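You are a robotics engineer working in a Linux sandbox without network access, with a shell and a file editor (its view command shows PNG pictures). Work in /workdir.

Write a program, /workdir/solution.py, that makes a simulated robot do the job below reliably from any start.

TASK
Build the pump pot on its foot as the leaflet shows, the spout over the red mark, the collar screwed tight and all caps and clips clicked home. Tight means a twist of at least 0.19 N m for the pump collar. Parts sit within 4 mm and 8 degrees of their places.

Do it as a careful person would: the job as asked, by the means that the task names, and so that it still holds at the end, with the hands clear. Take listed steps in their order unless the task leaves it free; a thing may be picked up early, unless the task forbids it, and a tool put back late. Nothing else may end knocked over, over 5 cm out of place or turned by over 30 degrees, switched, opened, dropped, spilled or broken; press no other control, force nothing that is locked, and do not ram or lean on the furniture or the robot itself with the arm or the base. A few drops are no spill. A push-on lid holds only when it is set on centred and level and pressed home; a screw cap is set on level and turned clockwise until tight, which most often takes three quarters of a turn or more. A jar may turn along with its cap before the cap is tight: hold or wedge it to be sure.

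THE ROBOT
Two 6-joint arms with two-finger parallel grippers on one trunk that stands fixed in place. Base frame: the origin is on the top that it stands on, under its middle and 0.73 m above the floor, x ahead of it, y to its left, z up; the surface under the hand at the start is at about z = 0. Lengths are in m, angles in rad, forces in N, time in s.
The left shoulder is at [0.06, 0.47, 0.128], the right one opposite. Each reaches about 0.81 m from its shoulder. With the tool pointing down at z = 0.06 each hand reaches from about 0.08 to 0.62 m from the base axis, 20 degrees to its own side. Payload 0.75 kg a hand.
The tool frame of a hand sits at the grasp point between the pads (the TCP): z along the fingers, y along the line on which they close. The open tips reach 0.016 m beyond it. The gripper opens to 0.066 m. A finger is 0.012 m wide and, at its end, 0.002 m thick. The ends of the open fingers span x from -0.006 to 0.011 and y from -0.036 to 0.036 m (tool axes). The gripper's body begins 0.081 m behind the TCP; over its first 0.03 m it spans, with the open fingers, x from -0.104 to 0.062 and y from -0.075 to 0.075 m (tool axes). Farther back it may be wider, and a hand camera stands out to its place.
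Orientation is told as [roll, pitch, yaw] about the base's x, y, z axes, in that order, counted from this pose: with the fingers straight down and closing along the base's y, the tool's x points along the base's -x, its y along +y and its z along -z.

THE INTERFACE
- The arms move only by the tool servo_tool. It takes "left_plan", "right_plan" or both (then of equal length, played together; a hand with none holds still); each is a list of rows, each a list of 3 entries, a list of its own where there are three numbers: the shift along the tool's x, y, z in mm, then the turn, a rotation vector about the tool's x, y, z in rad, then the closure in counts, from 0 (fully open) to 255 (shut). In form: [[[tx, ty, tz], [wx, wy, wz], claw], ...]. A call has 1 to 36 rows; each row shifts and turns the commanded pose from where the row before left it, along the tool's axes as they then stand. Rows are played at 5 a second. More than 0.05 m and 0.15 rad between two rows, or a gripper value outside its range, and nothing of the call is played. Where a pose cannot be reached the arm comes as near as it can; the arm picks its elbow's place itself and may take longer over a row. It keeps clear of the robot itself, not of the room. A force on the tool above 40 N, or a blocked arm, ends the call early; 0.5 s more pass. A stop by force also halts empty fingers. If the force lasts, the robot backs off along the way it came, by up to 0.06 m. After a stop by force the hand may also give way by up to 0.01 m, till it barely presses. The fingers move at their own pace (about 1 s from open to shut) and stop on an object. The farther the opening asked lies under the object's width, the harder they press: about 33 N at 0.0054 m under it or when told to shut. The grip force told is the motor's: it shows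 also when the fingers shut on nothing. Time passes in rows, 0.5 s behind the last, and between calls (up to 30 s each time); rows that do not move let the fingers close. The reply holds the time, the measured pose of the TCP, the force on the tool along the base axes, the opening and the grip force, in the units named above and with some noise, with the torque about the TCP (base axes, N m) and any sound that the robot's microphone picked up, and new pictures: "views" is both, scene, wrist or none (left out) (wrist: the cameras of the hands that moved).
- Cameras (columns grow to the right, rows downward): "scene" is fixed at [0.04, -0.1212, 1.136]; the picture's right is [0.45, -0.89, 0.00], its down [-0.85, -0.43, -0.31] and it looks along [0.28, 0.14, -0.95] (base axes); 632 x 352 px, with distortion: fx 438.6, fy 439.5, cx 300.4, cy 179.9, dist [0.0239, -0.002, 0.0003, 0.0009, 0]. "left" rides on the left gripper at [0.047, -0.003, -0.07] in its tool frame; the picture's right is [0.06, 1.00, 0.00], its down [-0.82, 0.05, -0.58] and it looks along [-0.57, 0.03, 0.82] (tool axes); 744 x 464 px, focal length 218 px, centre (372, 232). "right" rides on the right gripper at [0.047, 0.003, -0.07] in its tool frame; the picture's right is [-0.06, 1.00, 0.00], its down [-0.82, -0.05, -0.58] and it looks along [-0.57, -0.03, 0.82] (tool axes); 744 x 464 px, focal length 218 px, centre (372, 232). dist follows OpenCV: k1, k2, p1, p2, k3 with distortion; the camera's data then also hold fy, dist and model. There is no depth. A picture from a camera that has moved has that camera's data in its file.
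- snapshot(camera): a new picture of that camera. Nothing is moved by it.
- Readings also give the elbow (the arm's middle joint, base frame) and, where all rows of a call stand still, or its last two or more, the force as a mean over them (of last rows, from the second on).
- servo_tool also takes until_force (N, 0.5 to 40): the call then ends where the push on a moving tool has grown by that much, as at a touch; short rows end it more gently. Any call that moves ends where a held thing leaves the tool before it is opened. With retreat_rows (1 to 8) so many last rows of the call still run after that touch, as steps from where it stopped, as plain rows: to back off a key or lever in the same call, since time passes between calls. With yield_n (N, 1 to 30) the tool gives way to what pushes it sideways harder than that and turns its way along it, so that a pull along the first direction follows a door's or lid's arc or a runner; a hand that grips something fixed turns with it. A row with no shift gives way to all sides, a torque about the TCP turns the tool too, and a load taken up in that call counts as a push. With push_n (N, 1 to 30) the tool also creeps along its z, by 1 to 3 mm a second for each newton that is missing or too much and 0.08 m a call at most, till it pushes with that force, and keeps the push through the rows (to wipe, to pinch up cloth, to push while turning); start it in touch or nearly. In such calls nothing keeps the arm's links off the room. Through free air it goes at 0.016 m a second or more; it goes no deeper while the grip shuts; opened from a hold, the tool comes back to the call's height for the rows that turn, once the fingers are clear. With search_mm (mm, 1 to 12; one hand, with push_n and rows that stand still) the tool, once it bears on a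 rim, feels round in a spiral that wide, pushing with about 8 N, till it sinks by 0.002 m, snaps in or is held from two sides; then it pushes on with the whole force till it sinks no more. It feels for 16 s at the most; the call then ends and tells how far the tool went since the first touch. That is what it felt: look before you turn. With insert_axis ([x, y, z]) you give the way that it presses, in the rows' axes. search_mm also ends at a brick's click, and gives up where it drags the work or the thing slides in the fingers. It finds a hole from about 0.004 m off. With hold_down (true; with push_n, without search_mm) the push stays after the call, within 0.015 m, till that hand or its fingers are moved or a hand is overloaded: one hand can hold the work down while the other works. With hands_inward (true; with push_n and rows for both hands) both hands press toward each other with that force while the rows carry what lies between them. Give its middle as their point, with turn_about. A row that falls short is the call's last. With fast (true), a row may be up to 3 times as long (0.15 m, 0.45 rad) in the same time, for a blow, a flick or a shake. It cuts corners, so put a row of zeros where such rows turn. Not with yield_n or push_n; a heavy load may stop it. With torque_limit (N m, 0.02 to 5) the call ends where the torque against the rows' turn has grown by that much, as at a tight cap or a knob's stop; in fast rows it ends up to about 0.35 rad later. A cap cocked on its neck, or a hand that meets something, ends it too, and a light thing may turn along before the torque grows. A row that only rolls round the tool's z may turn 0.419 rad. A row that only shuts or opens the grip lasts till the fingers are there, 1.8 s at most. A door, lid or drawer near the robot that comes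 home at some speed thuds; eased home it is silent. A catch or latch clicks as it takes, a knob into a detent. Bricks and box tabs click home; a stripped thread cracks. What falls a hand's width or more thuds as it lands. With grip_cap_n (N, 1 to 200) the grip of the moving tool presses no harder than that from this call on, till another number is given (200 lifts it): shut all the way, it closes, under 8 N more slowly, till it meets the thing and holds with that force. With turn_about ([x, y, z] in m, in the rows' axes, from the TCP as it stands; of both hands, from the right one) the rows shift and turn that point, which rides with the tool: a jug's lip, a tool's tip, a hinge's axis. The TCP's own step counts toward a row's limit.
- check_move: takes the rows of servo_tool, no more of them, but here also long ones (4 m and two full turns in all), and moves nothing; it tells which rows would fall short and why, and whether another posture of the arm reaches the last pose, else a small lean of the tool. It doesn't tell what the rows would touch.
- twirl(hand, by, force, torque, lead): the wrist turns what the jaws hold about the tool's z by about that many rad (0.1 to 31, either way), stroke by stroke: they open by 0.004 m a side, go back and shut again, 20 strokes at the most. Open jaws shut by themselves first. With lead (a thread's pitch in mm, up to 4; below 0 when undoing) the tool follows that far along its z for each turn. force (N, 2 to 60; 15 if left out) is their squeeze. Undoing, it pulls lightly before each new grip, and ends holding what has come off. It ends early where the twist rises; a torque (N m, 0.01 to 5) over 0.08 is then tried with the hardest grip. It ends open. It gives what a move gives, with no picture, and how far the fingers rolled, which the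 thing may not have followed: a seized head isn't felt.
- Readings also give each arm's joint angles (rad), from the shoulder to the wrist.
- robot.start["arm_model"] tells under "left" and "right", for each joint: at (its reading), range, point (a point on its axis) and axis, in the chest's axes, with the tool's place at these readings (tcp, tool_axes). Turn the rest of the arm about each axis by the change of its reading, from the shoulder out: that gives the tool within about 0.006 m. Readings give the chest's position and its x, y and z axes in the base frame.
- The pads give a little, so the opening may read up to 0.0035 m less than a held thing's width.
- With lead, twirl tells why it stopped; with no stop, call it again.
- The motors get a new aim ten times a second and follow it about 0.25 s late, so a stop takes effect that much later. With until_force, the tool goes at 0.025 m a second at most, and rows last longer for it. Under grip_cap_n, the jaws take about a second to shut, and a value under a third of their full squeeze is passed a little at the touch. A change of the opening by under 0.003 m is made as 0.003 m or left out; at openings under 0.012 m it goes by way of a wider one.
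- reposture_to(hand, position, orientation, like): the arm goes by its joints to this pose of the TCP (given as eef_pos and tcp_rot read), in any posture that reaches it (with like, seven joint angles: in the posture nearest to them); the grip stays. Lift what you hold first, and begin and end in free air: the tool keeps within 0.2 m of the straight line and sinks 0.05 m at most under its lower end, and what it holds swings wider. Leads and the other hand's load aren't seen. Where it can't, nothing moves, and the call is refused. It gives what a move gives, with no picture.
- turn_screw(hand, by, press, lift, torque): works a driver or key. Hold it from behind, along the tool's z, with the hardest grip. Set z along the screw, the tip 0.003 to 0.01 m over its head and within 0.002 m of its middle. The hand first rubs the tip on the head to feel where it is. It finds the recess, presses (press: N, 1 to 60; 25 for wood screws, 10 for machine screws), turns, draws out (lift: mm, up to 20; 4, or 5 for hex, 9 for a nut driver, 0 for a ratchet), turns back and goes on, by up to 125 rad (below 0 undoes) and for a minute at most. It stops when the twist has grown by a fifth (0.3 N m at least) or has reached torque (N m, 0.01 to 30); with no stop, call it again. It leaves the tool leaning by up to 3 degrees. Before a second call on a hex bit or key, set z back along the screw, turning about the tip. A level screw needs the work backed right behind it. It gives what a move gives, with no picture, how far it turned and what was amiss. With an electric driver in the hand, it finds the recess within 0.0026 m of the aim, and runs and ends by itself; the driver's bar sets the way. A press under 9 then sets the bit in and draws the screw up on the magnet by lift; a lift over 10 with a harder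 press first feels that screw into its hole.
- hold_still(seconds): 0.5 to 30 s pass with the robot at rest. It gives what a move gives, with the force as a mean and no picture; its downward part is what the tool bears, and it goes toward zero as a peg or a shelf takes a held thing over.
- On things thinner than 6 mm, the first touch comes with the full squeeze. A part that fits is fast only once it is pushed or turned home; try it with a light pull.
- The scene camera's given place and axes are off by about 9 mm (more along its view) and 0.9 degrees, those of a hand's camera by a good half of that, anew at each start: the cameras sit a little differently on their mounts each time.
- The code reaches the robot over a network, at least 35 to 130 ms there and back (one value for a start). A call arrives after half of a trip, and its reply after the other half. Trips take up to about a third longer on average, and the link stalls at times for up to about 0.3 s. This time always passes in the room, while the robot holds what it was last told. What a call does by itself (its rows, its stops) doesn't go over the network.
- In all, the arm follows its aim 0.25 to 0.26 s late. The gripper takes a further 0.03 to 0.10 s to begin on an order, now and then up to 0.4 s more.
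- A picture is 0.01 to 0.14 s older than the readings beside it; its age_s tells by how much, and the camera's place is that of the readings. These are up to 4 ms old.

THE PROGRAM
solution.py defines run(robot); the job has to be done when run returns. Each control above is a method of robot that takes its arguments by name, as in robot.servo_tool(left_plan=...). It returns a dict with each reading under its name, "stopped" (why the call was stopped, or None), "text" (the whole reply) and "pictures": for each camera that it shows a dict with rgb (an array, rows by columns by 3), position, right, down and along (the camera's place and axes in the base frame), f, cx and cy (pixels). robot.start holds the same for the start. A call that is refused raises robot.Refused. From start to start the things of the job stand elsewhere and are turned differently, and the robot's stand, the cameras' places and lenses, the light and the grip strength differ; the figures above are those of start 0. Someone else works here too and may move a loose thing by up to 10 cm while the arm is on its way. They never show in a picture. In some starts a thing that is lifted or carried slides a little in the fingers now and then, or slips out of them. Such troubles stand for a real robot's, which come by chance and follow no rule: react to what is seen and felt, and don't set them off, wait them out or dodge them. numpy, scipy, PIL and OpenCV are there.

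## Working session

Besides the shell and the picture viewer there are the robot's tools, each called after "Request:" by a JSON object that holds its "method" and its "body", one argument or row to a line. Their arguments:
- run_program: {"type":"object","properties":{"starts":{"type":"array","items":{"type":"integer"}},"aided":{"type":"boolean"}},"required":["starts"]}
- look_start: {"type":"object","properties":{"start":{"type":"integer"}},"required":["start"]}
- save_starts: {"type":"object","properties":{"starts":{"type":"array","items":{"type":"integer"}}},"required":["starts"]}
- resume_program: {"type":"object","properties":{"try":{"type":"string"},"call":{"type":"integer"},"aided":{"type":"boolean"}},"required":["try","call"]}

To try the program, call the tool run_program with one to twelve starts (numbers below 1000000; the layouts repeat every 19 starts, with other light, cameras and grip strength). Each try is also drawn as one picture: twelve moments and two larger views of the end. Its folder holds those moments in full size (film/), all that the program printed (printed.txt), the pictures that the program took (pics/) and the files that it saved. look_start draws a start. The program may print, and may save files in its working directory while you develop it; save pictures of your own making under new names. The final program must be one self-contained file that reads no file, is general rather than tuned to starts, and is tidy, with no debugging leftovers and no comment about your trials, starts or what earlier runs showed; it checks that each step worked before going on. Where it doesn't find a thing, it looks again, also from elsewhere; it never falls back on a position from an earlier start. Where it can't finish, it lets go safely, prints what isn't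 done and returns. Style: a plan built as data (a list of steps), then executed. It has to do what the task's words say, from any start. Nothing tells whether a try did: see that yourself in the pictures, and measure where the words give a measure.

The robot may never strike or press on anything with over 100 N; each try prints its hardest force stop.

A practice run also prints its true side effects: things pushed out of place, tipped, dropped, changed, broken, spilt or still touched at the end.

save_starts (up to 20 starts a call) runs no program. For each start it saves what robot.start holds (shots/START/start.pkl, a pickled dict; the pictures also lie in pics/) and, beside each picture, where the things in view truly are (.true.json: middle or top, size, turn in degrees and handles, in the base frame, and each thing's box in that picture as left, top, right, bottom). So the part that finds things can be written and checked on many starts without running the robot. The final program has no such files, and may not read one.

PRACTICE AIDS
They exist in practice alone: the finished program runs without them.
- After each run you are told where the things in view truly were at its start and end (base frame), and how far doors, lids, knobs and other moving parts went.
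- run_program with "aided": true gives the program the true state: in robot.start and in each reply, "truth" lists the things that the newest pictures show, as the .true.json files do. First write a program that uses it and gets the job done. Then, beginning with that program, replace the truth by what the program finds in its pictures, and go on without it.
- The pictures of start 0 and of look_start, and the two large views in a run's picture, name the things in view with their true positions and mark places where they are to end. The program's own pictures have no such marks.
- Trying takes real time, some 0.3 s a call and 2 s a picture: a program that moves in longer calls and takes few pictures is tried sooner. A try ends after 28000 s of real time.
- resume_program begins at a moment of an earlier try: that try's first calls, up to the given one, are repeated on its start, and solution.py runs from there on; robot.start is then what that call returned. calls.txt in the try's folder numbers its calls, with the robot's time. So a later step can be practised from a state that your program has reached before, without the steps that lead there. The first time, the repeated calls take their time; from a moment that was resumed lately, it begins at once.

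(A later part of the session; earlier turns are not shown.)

Request:
{"method": "run_program", "body": {
  "starts": [0,2,4,5,7,8,9,13],
  "aided": true
}}

```text
start 0: the program ran to its end; ended at 92 s after 65 calls; force stops 0; side effects: none; picture: runs/027_start0/film.png
truly, at the start (base frame, m): turntable foot middle [0.263, 0.023, 0.016], turned -89.0 degrees; ball ring middle [0.125, 0.324, 0.004], turned 134.0 degrees; bottom pan middle [0.254, 0.353, 0.014], turned -90.0 degrees; liner seat middle [0.114, 0.044, 0.012], turned -155.0 degrees; wide glass liner middle [0.387, 0.287, 0.067], turned -78.0 degrees; trim band middle [0.219, 0.516, 0.008], turned -18.0 degrees; neck seal middle [0.149, -0.074, 0.004], turned -174.0 degrees; riser tube middle [0.458, -0.214, 0.015], turned 38.0 degrees; pump bellows middle [0.277, -0.085, 0.014], turned 172.0 degrees; pump spring middle [0.312, -0.395, 0.014], turned -89.0 degrees; push plate middle [0.153, -0.173, 0.014], turned -179.0 degrees; pivot cap middle [0.288, 0.161, 0.008], turned 64.0 degrees; steel jacket middle [0.4, 0.467, 0.054], turned -97.0 degrees; pot shoulder middle [0.255, -0.194, 0.041], turned -88.0 degrees; pouring spout middle [0.269, 0.231, 0.007], turned -138.0 degrees; pump collar middle [0.262, -0.328, 0.011], turned -74.0 degrees
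truly, at the end (base frame, m): turntable foot middle [0.263, 0.023, 0.016], turned -89.0 degrees; ball ring middle [0.125, 0.324, 0.004], turned 134.0 degrees; bottom pan middle [0.254, 0.353, 0.014], turned -90.0 degrees; liner seat middle [0.114, 0.044, 0.012], turned -155.0 degrees; wide glass liner middle [0.387, 0.287, 0.067], turned -78.0 degrees; trim band middle [0.219, 0.516, 0.008], turned -18.0 degrees; neck seal middle [0.149, -0.074, 0.004], turned -174.0 degrees; riser tube middle [0.458, -0.214, 0.015], turned 38.0 degrees; pump bellows middle [0.277, -0.085, 0.014], turned 172.0 degrees; pump spring middle [0.312, -0.395, 0.014], turned -89.0 degrees; push plate middle [0.153, -0.173, 0.014], turned -179.0 degrees; pivot cap middle [0.288, 0.161, 0.008], turned 64.0 degrees; steel jacket middle [0.4, 0.467, 0.054], turned -97.0 degrees; pot shoulder middle [0.255, -0.194, 0.041], turned -88.0 degrees; pouring spout middle [0.269, 0.231, 0.007], turned -138.0 degrees; pump collar middle [0.262, -0.328, 0.011], turned -74.0 degrees

start 2: the program ran to its end; ended at 93 s after 65 calls; force stops 0; side effects: none; picture: runs/027_start2/film.png
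truly, at the start (base frame, m): turntable foot middle [0.253, 0.091, 0.016], turned -14.0 degrees; ball ring middle [0.096, 0.085, 0.004], turned -63.0 degrees; bottom pan middle [0.222, 0.259, 0.014], turned -98.0 degrees; liner seat middle [0.032, 0.206, 0.012], turned 31.0 degrees; wide glass liner middle [0.381, 0.257, 0.067], turned -98.0 degrees; trim band middle [0.254, 0.464, 0.008], turned -134.0 degrees; neck seal middle [0.463, -0.248, 0.004], turned -78.0 degrees; riser tube middle [0.177, -0.102, 0.015], turned -110.0 degrees; pump bellows middle [0.302, -0.107, 0.014], turned 80.0 degrees; pump spring middle [0.474, -0.144, 0.014], turned -83.0 degrees; push plate middle [0.25, -0.431, 0.014], turned 167.0 degrees; pivot cap middle [0.342, -0.186, 0.008], turned -104.0 degrees; steel jacket middle [0.457, 0.411, 0.054], turned 66.0 degrees; pot shoulder middle [0.24, -0.255, 0.041], turned 169.0 degrees; pouring spout middle [0.075, -0.252, 0.007], turned -42.0 degrees; pump collar middle [0.372, -0.344, 0.011], turned 158.0 degrees
truly, at the end (base frame, m): turntable foot middle [0.253, 0.091, 0.016], turned -14.0 degrees; ball ring middle [0.096, 0.085, 0.004], turned -63.0 degrees; bottom pan middle [0.222, 0.259, 0.014], turned -98.0 degrees; liner seat middle [0.032, 0.206, 0.012], turned 31.0 degrees; wide glass liner middle [0.381, 0.257, 0.067], turned -98.0 degrees; trim band middle [0.254, 0.464, 0.008], turned -134.0 degrees; neck seal middle [0.463, -0.248, 0.004], turned -78.0 degrees; riser tube middle [0.177, -0.102, 0.015], turned -110.0 degrees; pump bellows middle [0.302, -0.107, 0.014], turned 80.0 degrees; pump spring middle [0.474, -0.144, 0.014], turned -83.0 degrees; push plate middle [0.25, -0.431, 0.014], turned 167.0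 degrees; pivot cap middle [0.342, -0.186, 0.008], turned -104.0 degrees; steel jacket middle [0.457, 0.411, 0.054], turned 66.0 degrees; pot shoulder middle [0.24, -0.255, 0.041], turned 169.0 degrees; pouring spout middle [0.075, -0.252, 0.007], turned -42.0 degrees; pump collar middle [0.372, -0.344, 0.011], turned 158.0 degrees

start 4: the program ran to its end; ended at 93 s after 65 calls; force stops 0; side effects: none; picture: runs/027_start4/film.png
truly, at the start (base frame, m): turntable foot middle [0.306, 0.064, 0.016], turned -171.0 degrees; ball ring middle [0.27, 0.192, 0.004], turned -87.0 degrees; bottom pan middle [0.096, 0.285, 0.014], turned -43.0 degrees; liner seat middle [0.493, 0.198, 0.012], turned -4.0 degrees; wide glass liner middle [0.469, 0.305, 0.067], turned 161.0 degrees; trim band middle [0.281, 0.494, 0.008], turned -92.0 degrees; neck seal middle [0.525, -0.314, 0.004], turned -39.0 degrees; riser tube middle [0.52, -0.195, 0.015], turned 101.0 degrees; pump bellows middle [0.365, -0.227, 0.014], turned -162.0 degrees; pump spring middle [0.278, -0.293, 0.014], turned -44.0 degrees; push plate middle [0.421, -0.412, 0.014], turned -93.0 degrees; pivot cap middle [0.302, 0.303, 0.008], turned 48.0 degrees; steel jacket middle [0.46, 0.48, 0.054], turned -97.0 degrees; pot shoulder middle [0.301, -0.105, 0.041], turned -94.0 degrees; pouring spout middle [0.36, 0.225, 0.007], turned 112.0 degrees; pump collar middle [0.22, -0.223, 0.011], turned -78.0 degrees
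truly, at the end (base frame, m): turntable foot middle [0.306, 0.064, 0.016], turned -171.0 degrees; ball ring middle [0.27, 0.192, 0.004], turned -87.0 degrees; bottom pan middle [0.096, 0.285, 0.014], turned -43.0 degrees; liner seat middle [0.493, 0.198, 0.012], turned -4.0 degrees; wide glass liner middle [0.469, 0.305, 0.067], turned 161.0 degrees; trim band middle [0.281, 0.494, 0.008], turned -92.0 degrees; neck seal middle [0.525, -0.314, 0.004], turned -39.0 degrees; riser tube middle [0.52, -0.195, 0.015], turned 101.0 degrees; pump bellows middle [0.365, -0.227, 0.014], turned -162.0 degrees; pump spring middle [0.278, -0.293, 0.014], turned -44.0 degrees; push plate middle [0.421, -0.412, 0.014], turned -93.0 degrees; pivot cap middle [0.302, 0.303, 0.008], turned 48.0 degrees; steel jacket middle [0.46, 0.48, 0.054], turned -97.0 degrees; pot shoulder middle [0.301, -0.105, 0.041], turned -94.0 degrees; pouring spout middle [0.36, 0.225, 0.007], turned 112.0 degrees; pump collar middle [0.22, -0.223, 0.011], turned -78.0 degrees

start 5: the program ran to its end; ended at 94 s after 65 calls; force stops 0; side effects: none; picture: runs/027_start5/film.png
truly, at the start (base frame, m): turntable foot middle [0.309, 0.025, 0.016], turned -92.0 degrees; ball ring middle [0.22, 0.17, 0.004], turned 3.0 degrees; bottom pan middle [0.169, 0.311, 0.014], turned 89.0 degrees; liner seat middle [0.401, 0.351, 0.012], turned -81.0 degrees; wide glass liner middle [0.421, 0.222, 0.067], turned 96.0 degrees; trim band middle [0.234, 0.492, 0.008], turned -71.0 degrees; neck seal middle [0.149, 0.064, 0.004], turned -104.0 degrees; riser tube middle [0.118, -0.217, 0.015], turned 143.0 degrees; pump bellows middle [0.236, -0.371, 0.014], turned 59.0 degrees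; pump spring middle [0.319, -0.3, 0.014], turned 126.0 degrees; push plate middle [0.132, -0.088, 0.014], turned -39.0 degrees; pivot cap middle [0.362, -0.088, 0.008], turned -172.0 degrees; steel jacket middle [0.506, 0.464, 0.054], turned 4.0 degrees; pot shoulder middle [0.242, -0.197, 0.041], turned -89.0 degrees; pouring spout middle [0.553, -0.21, 0.007], turned -149.0 degrees; pump collar middle [0.4, -0.472, 0.011], turned -65.0 degrees
truly, at the end (base frame, m): turntable foot middle [0.309, 0.025, 0.016], turned -92.0 degrees; ball ring middle [0.22, 0.17, 0.004], turned 3.0 degrees; bottom pan middle [0.169, 0.311, 0.014], turned 89.0 degrees; liner seat middle [0.401, 0.351, 0.012], turned -81.0 degrees; wide glass liner middle [0.421, 0.222, 0.067], turned 96.0 degrees; trim band middle [0.234, 0.492, 0.008], turned -71.0 degrees; neck seal middle [0.149, 0.064, 0.004], turned -104.0 degrees; riser tube middle [0.118, -0.217, 0.015], turned 143.0 degrees; pump bellows middle [0.236, -0.371, 0.014], turned 59.0 degrees; pump spring middle [0.319, -0.3, 0.014], turned 126.0 degrees; push plate middle [0.132, -0.088, 0.014], turned -39.0 degrees; pivot cap middle [0.362, -0.088, 0.008], turned -172.0 degrees; steel jacket middle [0.506, 0.464, 0.054], turned 4.0 degrees; pot shoulder middle [0.242, -0.197, 0.041], turned -89.0 degrees; pouring spout middle [0.553, -0.21, 0.007], turned -149.0 degrees; pump collar middle [0.4, -0.472, 0.011], turned -65.0 degrees

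start 7: the program ran to its end; ended at 94 s after 65 calls; force stops 0; side effects: none; picture: runs/027_start7/film.png
truly, at the start (base frame, m): turntable foot middle [0.344, 0.195, 0.016], turned 76.0 degrees; ball ring middle [0.161, 0.215, 0.004], turned 123.0 degrees; bottom pan middle [0.292, 0.386, 0.014], turned 93.0 degrees; liner seat middle [0.477, 0.298, 0.012], turned -1.0 degrees; wide glass liner middle [0.455, 0.433, 0.067], turned 147.0 degrees; trim band middle [0.139, 0.631, 0.008], turned 74.0 degrees; neck seal middle [0.132, -0.281, 0.004], turned -40.0 degrees; riser tube middle [0.38, -0.143, 0.015], turned -170.0 degrees; pump bellows middle [0.355, -0.21, 0.014], turned 141.0 degrees; pump spring middle [0.482, -0.183, 0.014], turned -43.0 degrees; push plate middle [0.449, -0.062, 0.014], turned -29.0 degrees; pivot cap middle [0.092, 0.181, 0.008], turned -143.0 degrees; steel jacket middle [0.488, 0.577, 0.054], turned -104.0 degrees; pot shoulder middle [0.178, -0.037, 0.041], turned -160.0 degrees; pouring spout middle [0.186, 0.082, 0.007], turned -79.0 degrees; pump collar middle [0.317, -0.337, 0.011], turned 75.0 degrees
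truly, at the end (base frame, m): turntable foot middle [0.344, 0.195, 0.016], turned 76.0 degrees; ball ring middle [0.161, 0.215, 0.004], turned 123.0 degrees; bottom pan middle [0.292, 0.386, 0.014], turned 93.0 degrees; liner seat middle [0.477, 0.298, 0.012], turned -1.0 degrees; wide glass liner middle [0.455, 0.433, 0.067], turned 147.0 degrees; trim band middle [0.139, 0.631, 0.008], turned 74.0 degrees; neck seal middle [0.132, -0.281, 0.004], turned -40.0 degrees; riser tube middle [0.38, -0.143, 0.015], turned -170.0 degrees; pump bellows middle [0.355, -0.21, 0.014], turned 141.0 degrees; pump spring middle [0.482, -0.183, 0.014], turned -43.0 degrees; push plate middle [0.449, -0.062, 0.014], turned -29.0 degrees; pivot cap middle [0.092, 0.181, 0.008], turned -143.0 degrees; steel jacket middle [0.488, 0.577, 0.054], turned -104.0 degrees; pot shoulder middle [0.178, -0.037, 0.041], turned -160.0 degrees; pouring spout middle [0.186, 0.082, 0.007], turned -79.0 degrees; pump collar middle [0.317, -0.337, 0.011], turned 75.0 degrees

start 8: the program ran to its end; ended at 91 s after 65 calls; force stops 0; side effects: none; picture: runs/027_start8/film.png
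truly, at the start (base frame, m): turntable foot middle [0.349, -0.029, 0.016], turned -1.0 degrees; ball ring middle [0.204, 0.101, 0.004], turned -93.0 degrees; bottom pan middle [0.221, 0.222, 0.014], turned -98.0 degrees; liner seat middle [0.4, 0.093, 0.012], turned -89.0 degrees; wide glass liner middle [0.439, 0.211, 0.067], turned -81.0 degrees; trim band middle [0.247, 0.42, 0.008], turned -77.0 degrees; neck seal middle [0.128, 0.01, 0.004], turned -81.0 degrees; riser tube middle [0.472, -0.215, 0.014], turned 108.0 degrees; pump bellows middle [0.587, -0.343, 0.014], turned -119.0 degrees; pump spring middle [0.548, -0.482, 0.014], turned 163.0 degrees; push plate middle [0.208, -0.077, 0.014], turned -45.0 degrees; pivot cap middle [0.243, 0.008, 0.008], turned 139.0 degrees; steel jacket middle [0.442, 0.367, 0.054], turned -170.0 degrees; pot shoulder middle [0.126, -0.256, 0.041], turned -3.0 degrees; pouring spout middle [0.261, -0.406, 0.007], turned -144.0 degrees; pump collar middle [0.306, -0.289, 0.011], turned 57.0 degrees
truly, at the end (base frame, m): turntable foot middle [0.349, -0.029, 0.016], turned -1.0 degrees; ball ring middle [0.204, 0.101, 0.004], turned -93.0 degrees; bottom pan middle [0.221, 0.222, 0.014], turned -98.0 degrees; liner seat middle [0.4, 0.093, 0.012], turned -89.0 degrees; wide glass liner middle [0.439, 0.211, 0.067], turned -81.0 degrees; trim band middle [0.247, 0.42, 0.008], turned -77.0 degrees; neck seal middle [0.128, 0.01, 0.004], turned -81.0 degrees; riser tube middle [0.472, -0.215, 0.014], turned 108.0 degrees; pump bellows middle [0.587, -0.343, 0.014], turned -119.0 degrees; pump spring middle [0.548, -0.482, 0.014], turned 163.0 degrees; steel jacket middle [0.442, 0.367, 0.054], turned -170.0 degrees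; pot shoulder middle [0.126, -0.256, 0.041], turned -3.0 degrees; pouring spout middle [0.261, -0.406, 0.007], turned -144.0 degrees; pump collar middle [0.306, -0.289, 0.011], turned 57.0 degrees; press cap middle [0.448, -0.335, 0.007], turned -97.0 degrees; carrying handle middle [0.499, 0.006, 0.072], turned -100.0 degrees

start 9: the program ran to its end; ended at 90 s after 65 calls; force stops 0; side effects: none; picture: runs/027_start9/film.png
truly, at the start (base frame, m): turntable foot middle [0.295, 0.113, 0.016], turned -93.0 degrees; ball ring middle [0.222, 0.235, 0.004], turned 62.0 degrees; bottom pan middle [0.243, 0.36, 0.014], turned -90.0 degrees; liner seat middle [0.408, 0.242, 0.012], turned -93.0 degrees; wide glass liner middle [0.388, 0.351, 0.067], turned -81.0 degrees; trim band middle [0.228, 0.528, 0.008], turned -117.0 degrees; neck seal middle [0.128, 0.042, 0.004], turned 121.0 degrees; riser tube middle [0.348, 0.244, 0.014], turned -108.0 degrees; pump bellows middle [0.076, -0.316, 0.014], turned 170.0 degrees; pump spring middle [0.313, -0.324, 0.014], turned 42.0 degrees; push plate middle [0.444, -0.149, 0.014], turned 101.0 degrees; pivot cap middle [0.115, 0.286, 0.008], turned -34.0 degrees; steel jacket middle [0.443, 0.516, 0.054], turned 88.0 degrees; pot shoulder middle [0.254, -0.187, 0.041], turned -105.0 degrees; pouring spout middle [0.097, -0.208, 0.007], turned 77.0 degrees; pump collar middle [0.409, -0.265, 0.011], turned -156.0 degrees
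truly, at the end (base frame, m): turntable foot middle [0.295, 0.113, 0.016], turned -93.0 degrees; ball ring middle [0.222, 0.235, 0.004], turned 62.0 degrees; bottom pan middle [0.243, 0.36, 0.014], turned -90.0 degrees; liner seat middle [0.408, 0.242, 0.012], turned -93.0 degrees; wide glass liner middle [0.388, 0.351, 0.067], turned -81.0 degrees; trim band middle [0.228, 0.528, 0.008], turned -117.0 degrees; neck seal middle [0.128, 0.042, 0.004], turned 121.0 degrees; riser tube middle [0.348, 0.244, 0.014], turned -108.0 degrees; pump bellows middle [0.076, -0.316, 0.014], turned 170.0 degrees; pump spring middle [0.313, -0.324, 0.014], turned 42.0 degrees; push plate middle [0.444, -0.149, 0.014], turned 101.0 degrees; pivot cap middle [0.115, 0.286, 0.008], turned -34.0 degrees; steel jacket middle [0.443, 0.516, 0.054], turned 88.0 degrees; pot shoulder middle [0.254, -0.187, 0.041], turned -105.0 degrees; pouring spout middle [0.097, -0.208, 0.007], turned 77.0 degrees; pump collar middle [0.409, -0.265, 0.011], turned -156.0 degrees

start 13: the program ran to its end; ended at 92 s after 65 calls; force stops 0; side effects: none; picture: runs/027_start13/film.png
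truly, at the start (base frame, m): turntable foot middle [0.248, -0.066, 0.016], turned -68.0 degrees; ball ring middle [0.304, 0.241, 0.004], turned 172.0 degrees; bottom pan middle [0.272, 0.105, 0.014], turned -77.0 degrees; liner seat middle [0.457, 0.118, 0.012], turned 154.0 degrees; wide glass liner middle [0.432, 0.247, 0.067], turned -90.0 degrees; trim band middle [0.345, 0.422, 0.008], turned 90.0 degrees; neck seal middle [0.315, -0.426, 0.004], turned 29.0 degrees; riser tube middle [0.412, -0.297, 0.015], turned 22.0 degrees; pump bellows middle [0.1, -0.178, 0.014], turned 174.0 degrees; pump spring middle [0.176, -0.229, 0.014], turned -39.0 degrees; push plate middle [0.399, -0.551, 0.014], turned 69.0 degrees; pivot cap middle [0.194, 0.221, 0.008], turned 39.0 degrees; steel jacket middle [0.543, 0.416, 0.054], turned 23.0 degrees; pot shoulder middle [0.287, -0.28, 0.041], turned -95.0 degrees; pouring spout middle [0.19, -0.44, 0.007], turned -119.0 degrees; pump collar middle [0.493, -0.534, 0.011], turned 82.0 degrees
truly, at the end (base frame, m): turntable foot middle [0.248, -0.066, 0.016], turned -68.0 degrees; ball ring middle [0.304, 0.241, 0.004], turned 172.0 degrees; bottom pan middle [0.272, 0.105, 0.014], turned -77.0 degrees; liner seat middle [0.457, 0.118, 0.012], turned 154.0 degrees; wide glass liner middle [0.432, 0.247, 0.067], turned -90.0 degrees; trim band middle [0.345, 0.422, 0.008], turned 90.0 degrees; neck seal middle [0.315, -0.426, 0.004], turned 29.0 degrees; riser tube middle [0.412, -0.297, 0.015], turned 22.0 degrees; pump bellows middle [0.1, -0.178, 0.014], turned 174.0 degrees; pump spring middle [0.176, -0.229, 0.014], turned -39.0 degrees; push plate middle [0.399, -0.551, 0.014], turned 69.0 degrees; pivot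 cap middle [0.194, 0.221, 0.008], turned 39.0 degrees; steel jacket middle [0.543, 0.416, 0.054], turned 23.0 degrees; pot shoulder middle [0.287, -0.28, 0.041], turned -95.0 degrees; pouring spout middle [0.19, -0.44, 0.007], turned -119.0 degrees; pump collar middle [0.493, -0.534, 0.011], turned 82.0 degrees
```

```bash
cd /workdir; ls -d runs/027*; cat runs/027_start0/log.txt | cut -c1-150 | head -12; tail -n 3 runs/027_start0/log.txt
```

```text
runs/027_start0
runs/027_start13
runs/027_start2
runs/027_start4
runs/027_start5
runs/027_start7
runs/027_start8
runs/027_start9
[2 1]   >> every row is in reach
[5 6]   >> every row is in reach
[7 9] [-3.  -0.4  4.8  2.6  4.2 -3.6]
[8 9]   >> every row is in reach
[10 12] [-7.6 -4.6  1.7 11.1 -3.5 -7.1]
[11 12]   >> every row is in reach
[13 16] [-13.4 -12.4   1.4  16.9  -4.6 -15.5]
[14 16]   >> every row is in reach
[16 21] [ 8.5  6.8 -0.3 -7.   5.1 12.3]
[17 21]   >> every row is in reach
[19 25] [  7.   12.3 -11.  -18.3   2.7   9.4]
[20 25]   >> every row is in reach
[61 86] [-4.6  3.1  5.3 11.5  1.  -5.8]
[62 86]   >> every row is in reach
[65 92] repost [97.3 -0.2  6.1 -0.2 -1.3  1.3]
```

```bash
cd /workdir && wc -l src/*.py && ls
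```

```text
   88 src/dbg.py
  199 src/s1_geom.py
  106 src/s2_parts.py
  159 src/s3_see.py
  197 src/s4_arm.py
  219 src/s5_plan.py
  216 src/s7_job.py
 1184 total
arm0.py
arm1.py
ba1.py
ba2.py
base.py
cal1.py
dev.py
ed.py
ex0.py
ex1.py
ex2.py
ex3.py
ex3b.py
ex4.py
ex5.py
leafposes.py
lg
log.txt
m1.py
mk
pf.py
pics
plan1.py
plan_leaf.py
plot.py
rect.py
runs
sh.py
shapes1.py
shapes2.py
shots
sol.py
solution.py
src
start0
t.py
t2.py
t3.py
t4.py
t5.py
t6.py
t7.py
v
vis1.py
vw.py
```

```bash
cd /workdir && cat src/s1_geom.py src/s2_parts.py
```

```text
"""Builds the pump pot on its foot, in the order of the leaflet.

The arms first look over the table; the parts that they see also calibrate the arms and their cameras.
Then the steps of PLAN are carried out: each part is found, taken, measured in the hand, set in its place
and checked there. Poses are 4 x 4 matrices in the base frame; lengths are in m, those of shapes in mm.
"""
from dataclasses import dataclass, field

import cv2
import numpy as np
from scipy.spatial import ConvexHull
from scipy.spatial.transform import Rotation

UP = np.array([0.0, 0.0, 1.0])
X, Y, Z = 0, 1, 2
RANDOM = np.random.default_rng(0)


class Trouble(Exception):
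    """Something did not go as meant."""


# ---------------------------------------------------------------- geometry

def norm(v):
    return np.sqrt((v * v).sum(-1))


def unit(v):
    return v / np.maximum(norm(v), 1e-12)[..., None]


def pose(rotation=np.eye(3), position=(0, 0, 0)):
    T = np.eye(4)
    T[:3, :3], T[:3, 3] = rotation, position
    return T


def shift(x=0.0, y=0.0, z=0.0):
    return pose(position=(x, y, z))


def turn(axis, angle):
    """The turn about one of the axes X, Y, Z; an array of angles gives an array of poses."""
    i, j = (axis + 1) % 3, (axis + 2) % 3
    T = np.zeros(np.shape(angle) + (4, 4))
    T[..., axis, axis] = T[..., 3, 3] = 1
    T[..., i, i] = T[..., j, j] = np.cos(angle)
    T[..., j, i] = np.sin(angle)
    T[..., i, j] = -T[..., j, i]
    return T


def inv(T):
    return np.linalg.inv(T)


def apply(T, points):
    return points @ T[:3, :3].T + T[:3, 3]


def twist(x):
    """The pose of a rotation vector and a shift, given as six numbers."""
    return pose(Rotation.from_rotvec(x[:3]).as_matrix(), x[3:])


def untwist(T):
    return np.r_[Rotation.from_matrix(T[:3, :3]).as_rotvec(), T[:3, 3]]


def tilt_of(T):
    return np.arccos(np.clip(T[2, 2], -1, 1))


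def yaw_of(T):
    return np.arctan2(T[1, 0] - T[0, 1], T[0, 0] + T[1, 1])


def wrap(angle):
    return (angle + np.pi) % (2 * np.pi) - np.pi


# ---------------------------------------------------------------- shapes

def box(x0, x1, y0, y1, z0, z1):
    return [(x, y, z) for x in (x0, x1) for y in (y0, y1) for z in (z0, z1)]


def prism(outline, half_width):
    return [(x, y, z) for x in (-half_width, half_width) for y, z in outline]


class Shape:
    """A profile of (r, z) points, anticlockwise, turned about z, and convex blocks given by their corners."""

    def __init__(self, profile=(), blocks=()):
        self.profile = np.array(profile, float).reshape(-1, 2) / 1000
        self.sides = np.roll(self.profile, -1, 0) - self.profile
        self.normals = unit(self.sides[:, ::-1] * [1, -1])
        self.blocks = [np.array(corners, float) / 1000 for corners in blocks]
        self.planes, self.lines = [], []
        for corners in self.blocks:
            hull = ConvexHull(corners)
            self.planes.append(np.unique(hull.equations.round(6), axis=0))
            for face, neighbours in enumerate(hull.neighbors):
                for k, other in enumerate(neighbours):
                    n0, n1 = hull.equations[[face, other], :3]
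                    if other > face and n0 @ n1 < 0.99:
                        self.lines.append((*corners[np.delete(hull.simplices[face], k)], n0, n1))
        self.points = np.vstack(self.blocks + [self.wire(0.022)])
        self.low, self.high = self.points.min(0), self.points.max(0)
        self.middle = (self.low + self.high) / 2
        self.radius = norm(self.points - self.middle).max()

    def wire(self, step):
        """Points spread over the turned surface and along the edges of the blocks."""
        points = [np.linspace(a, b, int(norm(b - a) / step) + 2) for a, b, _, _ in self.lines]
        for start, side in zip(self.profile, self.sides):
            for r, z in np.linspace(start, start + side, int(norm(side) / step) + 1, endpoint=False):
                angles = np.linspace(0, 2 * np.pi, 4 * int(1.6 * r / step + 1.6), endpoint=False)
                points.append(np.c_[r * np.cos(angles), r * np.sin(angles), z + 0 * angles])
        return np.vstack(points)

    def distance(self, points):
        """How far the points lie outside the shape."""
        nearest = np.full(len(points), np.inf)
        if len(self.profile):
            r = np.hypot(points[:, :1], points[:, 1:2]) - self.profile[:, 0]
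            z = points[:, 2:] - self.profile[:, 1]
            dr, dz = self.sides.T
            along = np.clip((r * dr + z * dz) / (dr * dr + dz * dz), 0, 1)
            crossed = ((z < 0) != (z < dz)) & ((r * dz < z * dr) == (dz > 0))
            nearest = np.hypot(r - along * dr, z - along * dz).min(1) * (1 - 2 * (crossed.sum(1) % 2))
        for planes in self.planes:
            beyond = points @ planes[:, :3].T + planes[:, 3]
            nearest = np.minimum(nearest, beyond.max(1))
        return nearest

    def hides(self, eye, points):
        """Which of the points the shape hides from the eye."""
        rays = points - eye
        hidden = np.zeros(len(points), bool)
        if len(self.profile):
            a, b = self.normals.T
            c = (self.normals * self.profile).sum(1) - b * eye[2]
            e = b * rays[:, 2:]
            square = a * a * (rays[:, :2] ** 2).sum(1)[:, None] - e * e
            square = np.where(abs(square) < 1e-16, 1e-16, square)
            linear = a * a * (rays[:, :2] @ eye[:2])[:, None] + c * e
            root = linear ** 2 - square * (a * a * (eye[:2] @ eye[:2]) - c * c)
            for sign in (-1, 1):
                t = (sign * np.sqrt(np.maximum(root, 0)) - linear) / square
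                r = np.hypot(eye[0] + t * rays[:, :1], eye[1] + t * rays[:, 1:2]) - self.profile[:, 0]
                z = eye[2] + t * rays[:, 2:] - self.profile[:, 1]
                along = (r * self.sides[:, 0] + z * self.sides[:, 1]) / (self.sides ** 2).sum(1)
                on_side = (root > -1e-16) & (along >= 0) & (along <= 1) & (abs(r * a + z * b) < 1e-5)
                hidden |= (on_side & (t > 0) & (t < 1)).any(1)
        for planes in self.planes:
            slope = rays @ planes[:, :3].T
            t = -(planes[:, :3] @ eye + planes[:, 3]) / np.where(abs(slope) < 1e-12, 1e-12, slope)
            hidden |= np.where(slope < 0, t, 0).max(1, initial=0) < np.where(slope >= 0, t, 1).min(1, initial=1)
        return hidden

    def edges(self, eye, step):
        """Points on the edges that the eye sees, their tangents and normals, and which lie on the outline."""
        found = []

        def add(points, *vectors):
            found.append([points] + [np.broadcast_to(v, points.shape) for v in vectors])

        def shares(length):
            count = int(length / step + 0.6)
            return (np.arange(count)[:, None] + 0.5) / max(count, 1)

        away, bearing = np.hypot(eye[0], eye[1]), np.arctan2(eye[1], eye[0])
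        for i, (r, z) in enumerate(self.profile):
            n0, n1, side = self.normals[i - 1], self.normals[i], self.sides[i]
            if r > 0:
                angles = bearing + np.linspace(0, 2 * np.pi, int(2 * np.pi * r / step) + 6, endpoint=False)
                out = np.c_[np.cos(angles), np.sin(angles), 0 * angles]
                add(out * r + UP * z, out[:, [1, 0, 2]] * [-1, 1, 0], out * n0[0] + UP * n0[1],
                    out * n1[0] + UP * n1[1])
            grazing = n1[0] * r - n1[1] * (eye[2] - z)
            if abs(grazing) < abs(n1[0]) * away and r + side[0] / 2 > 0:
                line = self.profile[i] + shares(norm(side)) * side
                for sign in (-1, 1):
                    angle = bearing + sign * np.arccos(grazing / n1[0] / away)
                    out = np.array([np.cos(angle), np.sin(angle), 0])
                    normal, lean = out * n1[0] + UP * n1[1], unit(eye - out * r - UP * z) * 0.3
                    add(line[:, :1] * out + line[:, 1:] * UP, unit(out * side[0] + UP * side[1]),
                        normal + lean, normal - lean)
        for a, b, n0, n1 in self.lines:
            add(a + shares(norm(b - a)) * (b - a), unit(b - a), n0, n1)
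        points, tangents, n0, n1 = (np.concatenate(column) for column in zip(*found))
        facing0, facing1 = ((n * (eye - points)).sum(1) > 0 for n in (n0, n1))
        normals, outline = unit(n0 + n1), facing0 != facing1
        keep = outline | (facing0 & ((n0 * n1).sum(1) < 0.85))
        keep[keep] = ~self.hides(eye, points[keep] + normals[keep] * 2e-4)
        return points[keep], tangents[keep], normals[keep], outline[keep]


# ---------------------------------------------------------------- the parts

PAD = np.array([0.003, 0.0, 0.012])     # the point of the tool, just behind the fingertips, that a pinch is made at
FULL_OPEN = 0.0659


@dataclass
class Part:
    """A thing on the table. It stands on z = 0 of its own frame as it will stand in the pot."""
    shape: Shape
    colour: str
    pinches: tuple = ()     # (pose in the part with y along the closing line, width, pitches about that line)
    spins: int = 24         # in how many directions about its z it can be pinched
    keyed: bool = False     # whether its turn about z matters in the pot
    dent: float = 1.0       # how far under its width the fingers are shut; little for what is soft
    rests: tuple = (np.eye(4),)     # the poses in which it can lie on the table
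    flip: np.ndarray = None         # the turn, end for end, after which it is the same

    def __post_init__(self):
        spun = turn(Z, np.arange(self.spins) * 2 * np.pi / self.spins)
        kinds = [(at, width, pitch) for at, width, pitches in self.pinches for pitch in np.radians(pitches)]
        self.grasps = np.array([spun @ at @ turn(Y, np.pi + pitch) @ shift(*-PAD) for at, _, pitch in kinds])
        self.widths = np.array([width for _, width, _ in kinds])
        self.pitches = np.array([pitch for _, _, pitch in kinds])


def across(z, diameter, most=45):
    return [(shift(z=z / 1000), diameter / 1000, range(-most, most + 1, 15))]


def by_wall(z, radius, most=45):
    return [(shift(0, side * radius / 1000, z / 1000), 0.003, range(-most, most + 1, 15)) for side in (-1, 1)]


def hoop(inner, outer, height):
    return [(inner, 0), (outer - 0.7, 0), (outer, 0.9), (outer, height - 1), (outer - 0.8, height), (inner, height)]


def lying(height, lean, along):
    """The pose of a part whose z leans by so many degrees, with the point so far along it at that height."""
    return shift(z=height / 1000) @ turn(Y, np.radians(lean)) @ shift(z=-along / 1000)


def mirrored(*blocks):
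    return [[(side * x, y, z) for x, y, z in block] for block in blocks for side in (-1, 1)]


FOOT = Shape([(0, 0), (60, 0), (60, 6.5), (59.2, 7.6), (12, 7.6), (12, 13), (10.5, 14.5), (4.9, 14.5), (4.9, 29.7),
              (3.5, 31.5), (0, 31.5)], [[(x, y, z) for x, y in ((-11, -58), (11, -58), (0, -72)) for z in (0, 8)]])
PAN = Shape([(5.5, 0), (57.3, 0), (58, 1), (58, 27), (57.3, 28), (56, 28), (54.7, 26.5), (54.7, 4), (5.5, 4)])
LINER = Shape([(0, 0), (20.9, 0), (32.6, 8.4), (40.9, 17.6), (43.8, 29.4), (43.8, 86), (40.9, 98.6), (33.8, 108.6),
               (21, 113.4), (21, 133.7), (17.1, 133.7), (17.1, 108.6), (0, 108.6)])
SHOULDER = Shape([(55, 0), (58, 0), (58, 19.3), (56.4, 22.5), (28.2, 22.5), (28.2, 82.2), (25.9, 82.2), (25.9, 22.5),
                  (21.2, 22.5), (21.2, 19.5), (55, 19.5)],
                 mirrored(box(7.8, 10.7, -52.4, -31.1, 22.5, 31.2), box(35.7, 39, -10.5, 10.5, 22.5, 34.8),
                          box(49.1, 52.4, -10.5, 10.5, 22.5, 34.8), box(39, 49.1, 7.8, 10.5, 22.5, 34.8),
                          box(39, 49.1, -10.5, -7.8, 22.5, 34.8)))
RISER = Shape([(0, 0), (4, 0), (4, 104.7), (12.7, 104.7), (16, 108.1), (16, 119.1), (23.3, 119.1), (23.3, 132.2),
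               (22.4, 133), (0, 133)])
SPOUT = Shape(blocks=[prism([(26.7, 0), (26.7, 18.5), (-12, 18.5), (-26.7, 7.1), (-26.7, 0)], 6.7)])
BELLOWS = Shape([(11.9, 0), (23, 0), (24.5, 1.5), (24.5, 25.5), (23.6, 27.7), (13.4, 27.7), (11.9, 26)])
PLATE = Shape([(0, 0), (24.7, 0), (24.7, 3.7), (15, 3.7), (15, 26.1), (13.5, 27.7), (0, 27.7)])
COLLAR = Shape([(29, 0), (31.9, 0), (31.9, 8.7), (27.9, 11.2), (27.9, 21.3), (15.6, 21.3), (15.6, 19), (26, 19),
                (29, 9)])
PRESS_CAP = Shape([(0, 0), (20.9, 0), (20.9, 11.4), (18.4, 13.7), (0, 13.7)])
HANDLE = Shape(blocks=mirrored(box(39.4, 48.9, -6.1, 6.1, 0, 115.6))
               + [prism([(-6.1, 115.6), (6.1, 115.6), (6.1, 126), (4.1, 128), (-4.1, 128), (-6.1, 126)], 48.9)])
HOLDER = Shape(blocks=[box(-57.9, 57.9, -19.8, 19.8, 0, 7)]
               + mirrored(box(30.3, 57.9, 8.3, 17.7, 7, 33), box(30.3, 57.9, -17.7, -8.3, 7, 33)))
STAND = Shape([(0, 0), (35.6, 0), (35.6, 7.5), (34.6, 8.5), (11, 8.5), (11, 68.3), (10, 69.3), (6.6, 69.3),
               (4.6, 67.3), (4.6, 8.5), (0, 8.5)])

SPOUT_PINCHES = [(shift(0, y, 0.0145) @ turn(Z, side * np.pi / 2), 0.0134, range(-45, 46, 15))
                 for y in (0.0, -0.008) for side in (-1, 1)]
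SPOUT_PINCHES += [(turn(Z, half) @ shift(0.0038 * np.sin(np.radians(pitch)), 0, 0.0048 + 0.0038 * np.cos(np.radians(pitch))),
                   0.0534, [pitch]) for half in (0, np.pi) for pitch in (-60, -52, -45, -38, -30, 30, 38, 45, 52, 60)]
SPOUT_PINCHES += [(shift(0, 0.004, 0.0092) @ turn(Y, side * np.pi / 2) @ turn(Z, half * np.pi / 2), 0.0185, range(-45, 46, 15))
                  for side in (-1, 1) for half in (-1, 1)]

PARTS = {
    "foot": Part(FOOT, "black", keyed=True),
    "ball ring": Part(Shape(hoop(12.6, 28, 8)), "yellow", across(6.5, 56, 30)),
    "bottom pan": Part(PAN, "cream", by_wall(14, 56.1, 30)),
    "pivot cap": Part(Shape(hoop(0, 9, 16)), "gold", across(9, 18)),
    "liner seat": Part(Shape([(9.7, 0), (29, 0), (29, 22.8), (9.7, 17.8)]), "orange", across(14, 58), dent=0.0035),
    "glass liner": Part(LINER, "metal", across(121, 42)),
    "steel jacket": Part(Shape([(51.3, 0), (54, 0), (54, 130), (51.3, 130)]), "metal", by_wall(116, 52.7, 60),
                         rests=(np.eye(4), lying(54, 90, 65)), flip=shift(z=0.13) @ turn(X, np.pi)),
    "trim band": Part(Shape(hoop(55, 58.3, 16)), "red", by_wall(13.5, 56.6, 15)),
    "neck seal": Part(Shape(hoop(22.4, 27.8, 8)), "blue", by_wall(7.2, 25.1, 15)),
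    "shoulder": Part(SHOULDER, "cream", across(66, 56.4), keyed=True),
    "riser tube": Part(RISER, "black", across(127, 46.6, 90), rests=(lying(13.6, 80.8, 67),)),
    "spout": Part(SPOUT, "black", SPOUT_PINCHES, spins=1, keyed=True,
                  rests=(np.eye(4), lying(6.7, 90, 9), lying(6.7, -90, 9))),
    "bellows": Part(BELLOWS, "white", across(23, 49), dent=0.003),
    "spring": Part(Shape(hoop(9, 11, 27)), "metal", across(21, 22)),
    "push plate": Part(PLATE, "tan", across(20, 30)),
    "collar": Part(COLLAR, "black", across(16.5, 60, 30)),
    "press cap": Part(PRESS_CAP, "red", across(7.5, 41.8)),
    "handle": Part(HANDLE, "black", across(121, 12.2, 60), spins=2),
    "handle holder": Part(HOLDER, "tan", keyed=True),
    "riser stand": Part(STAND, "metal"),
    "tower": Part(SHOULDER, "cream", [(shift(z=0.055), 0.0564, (-90, -80, -70, 70, 80, 90))]),
}
```

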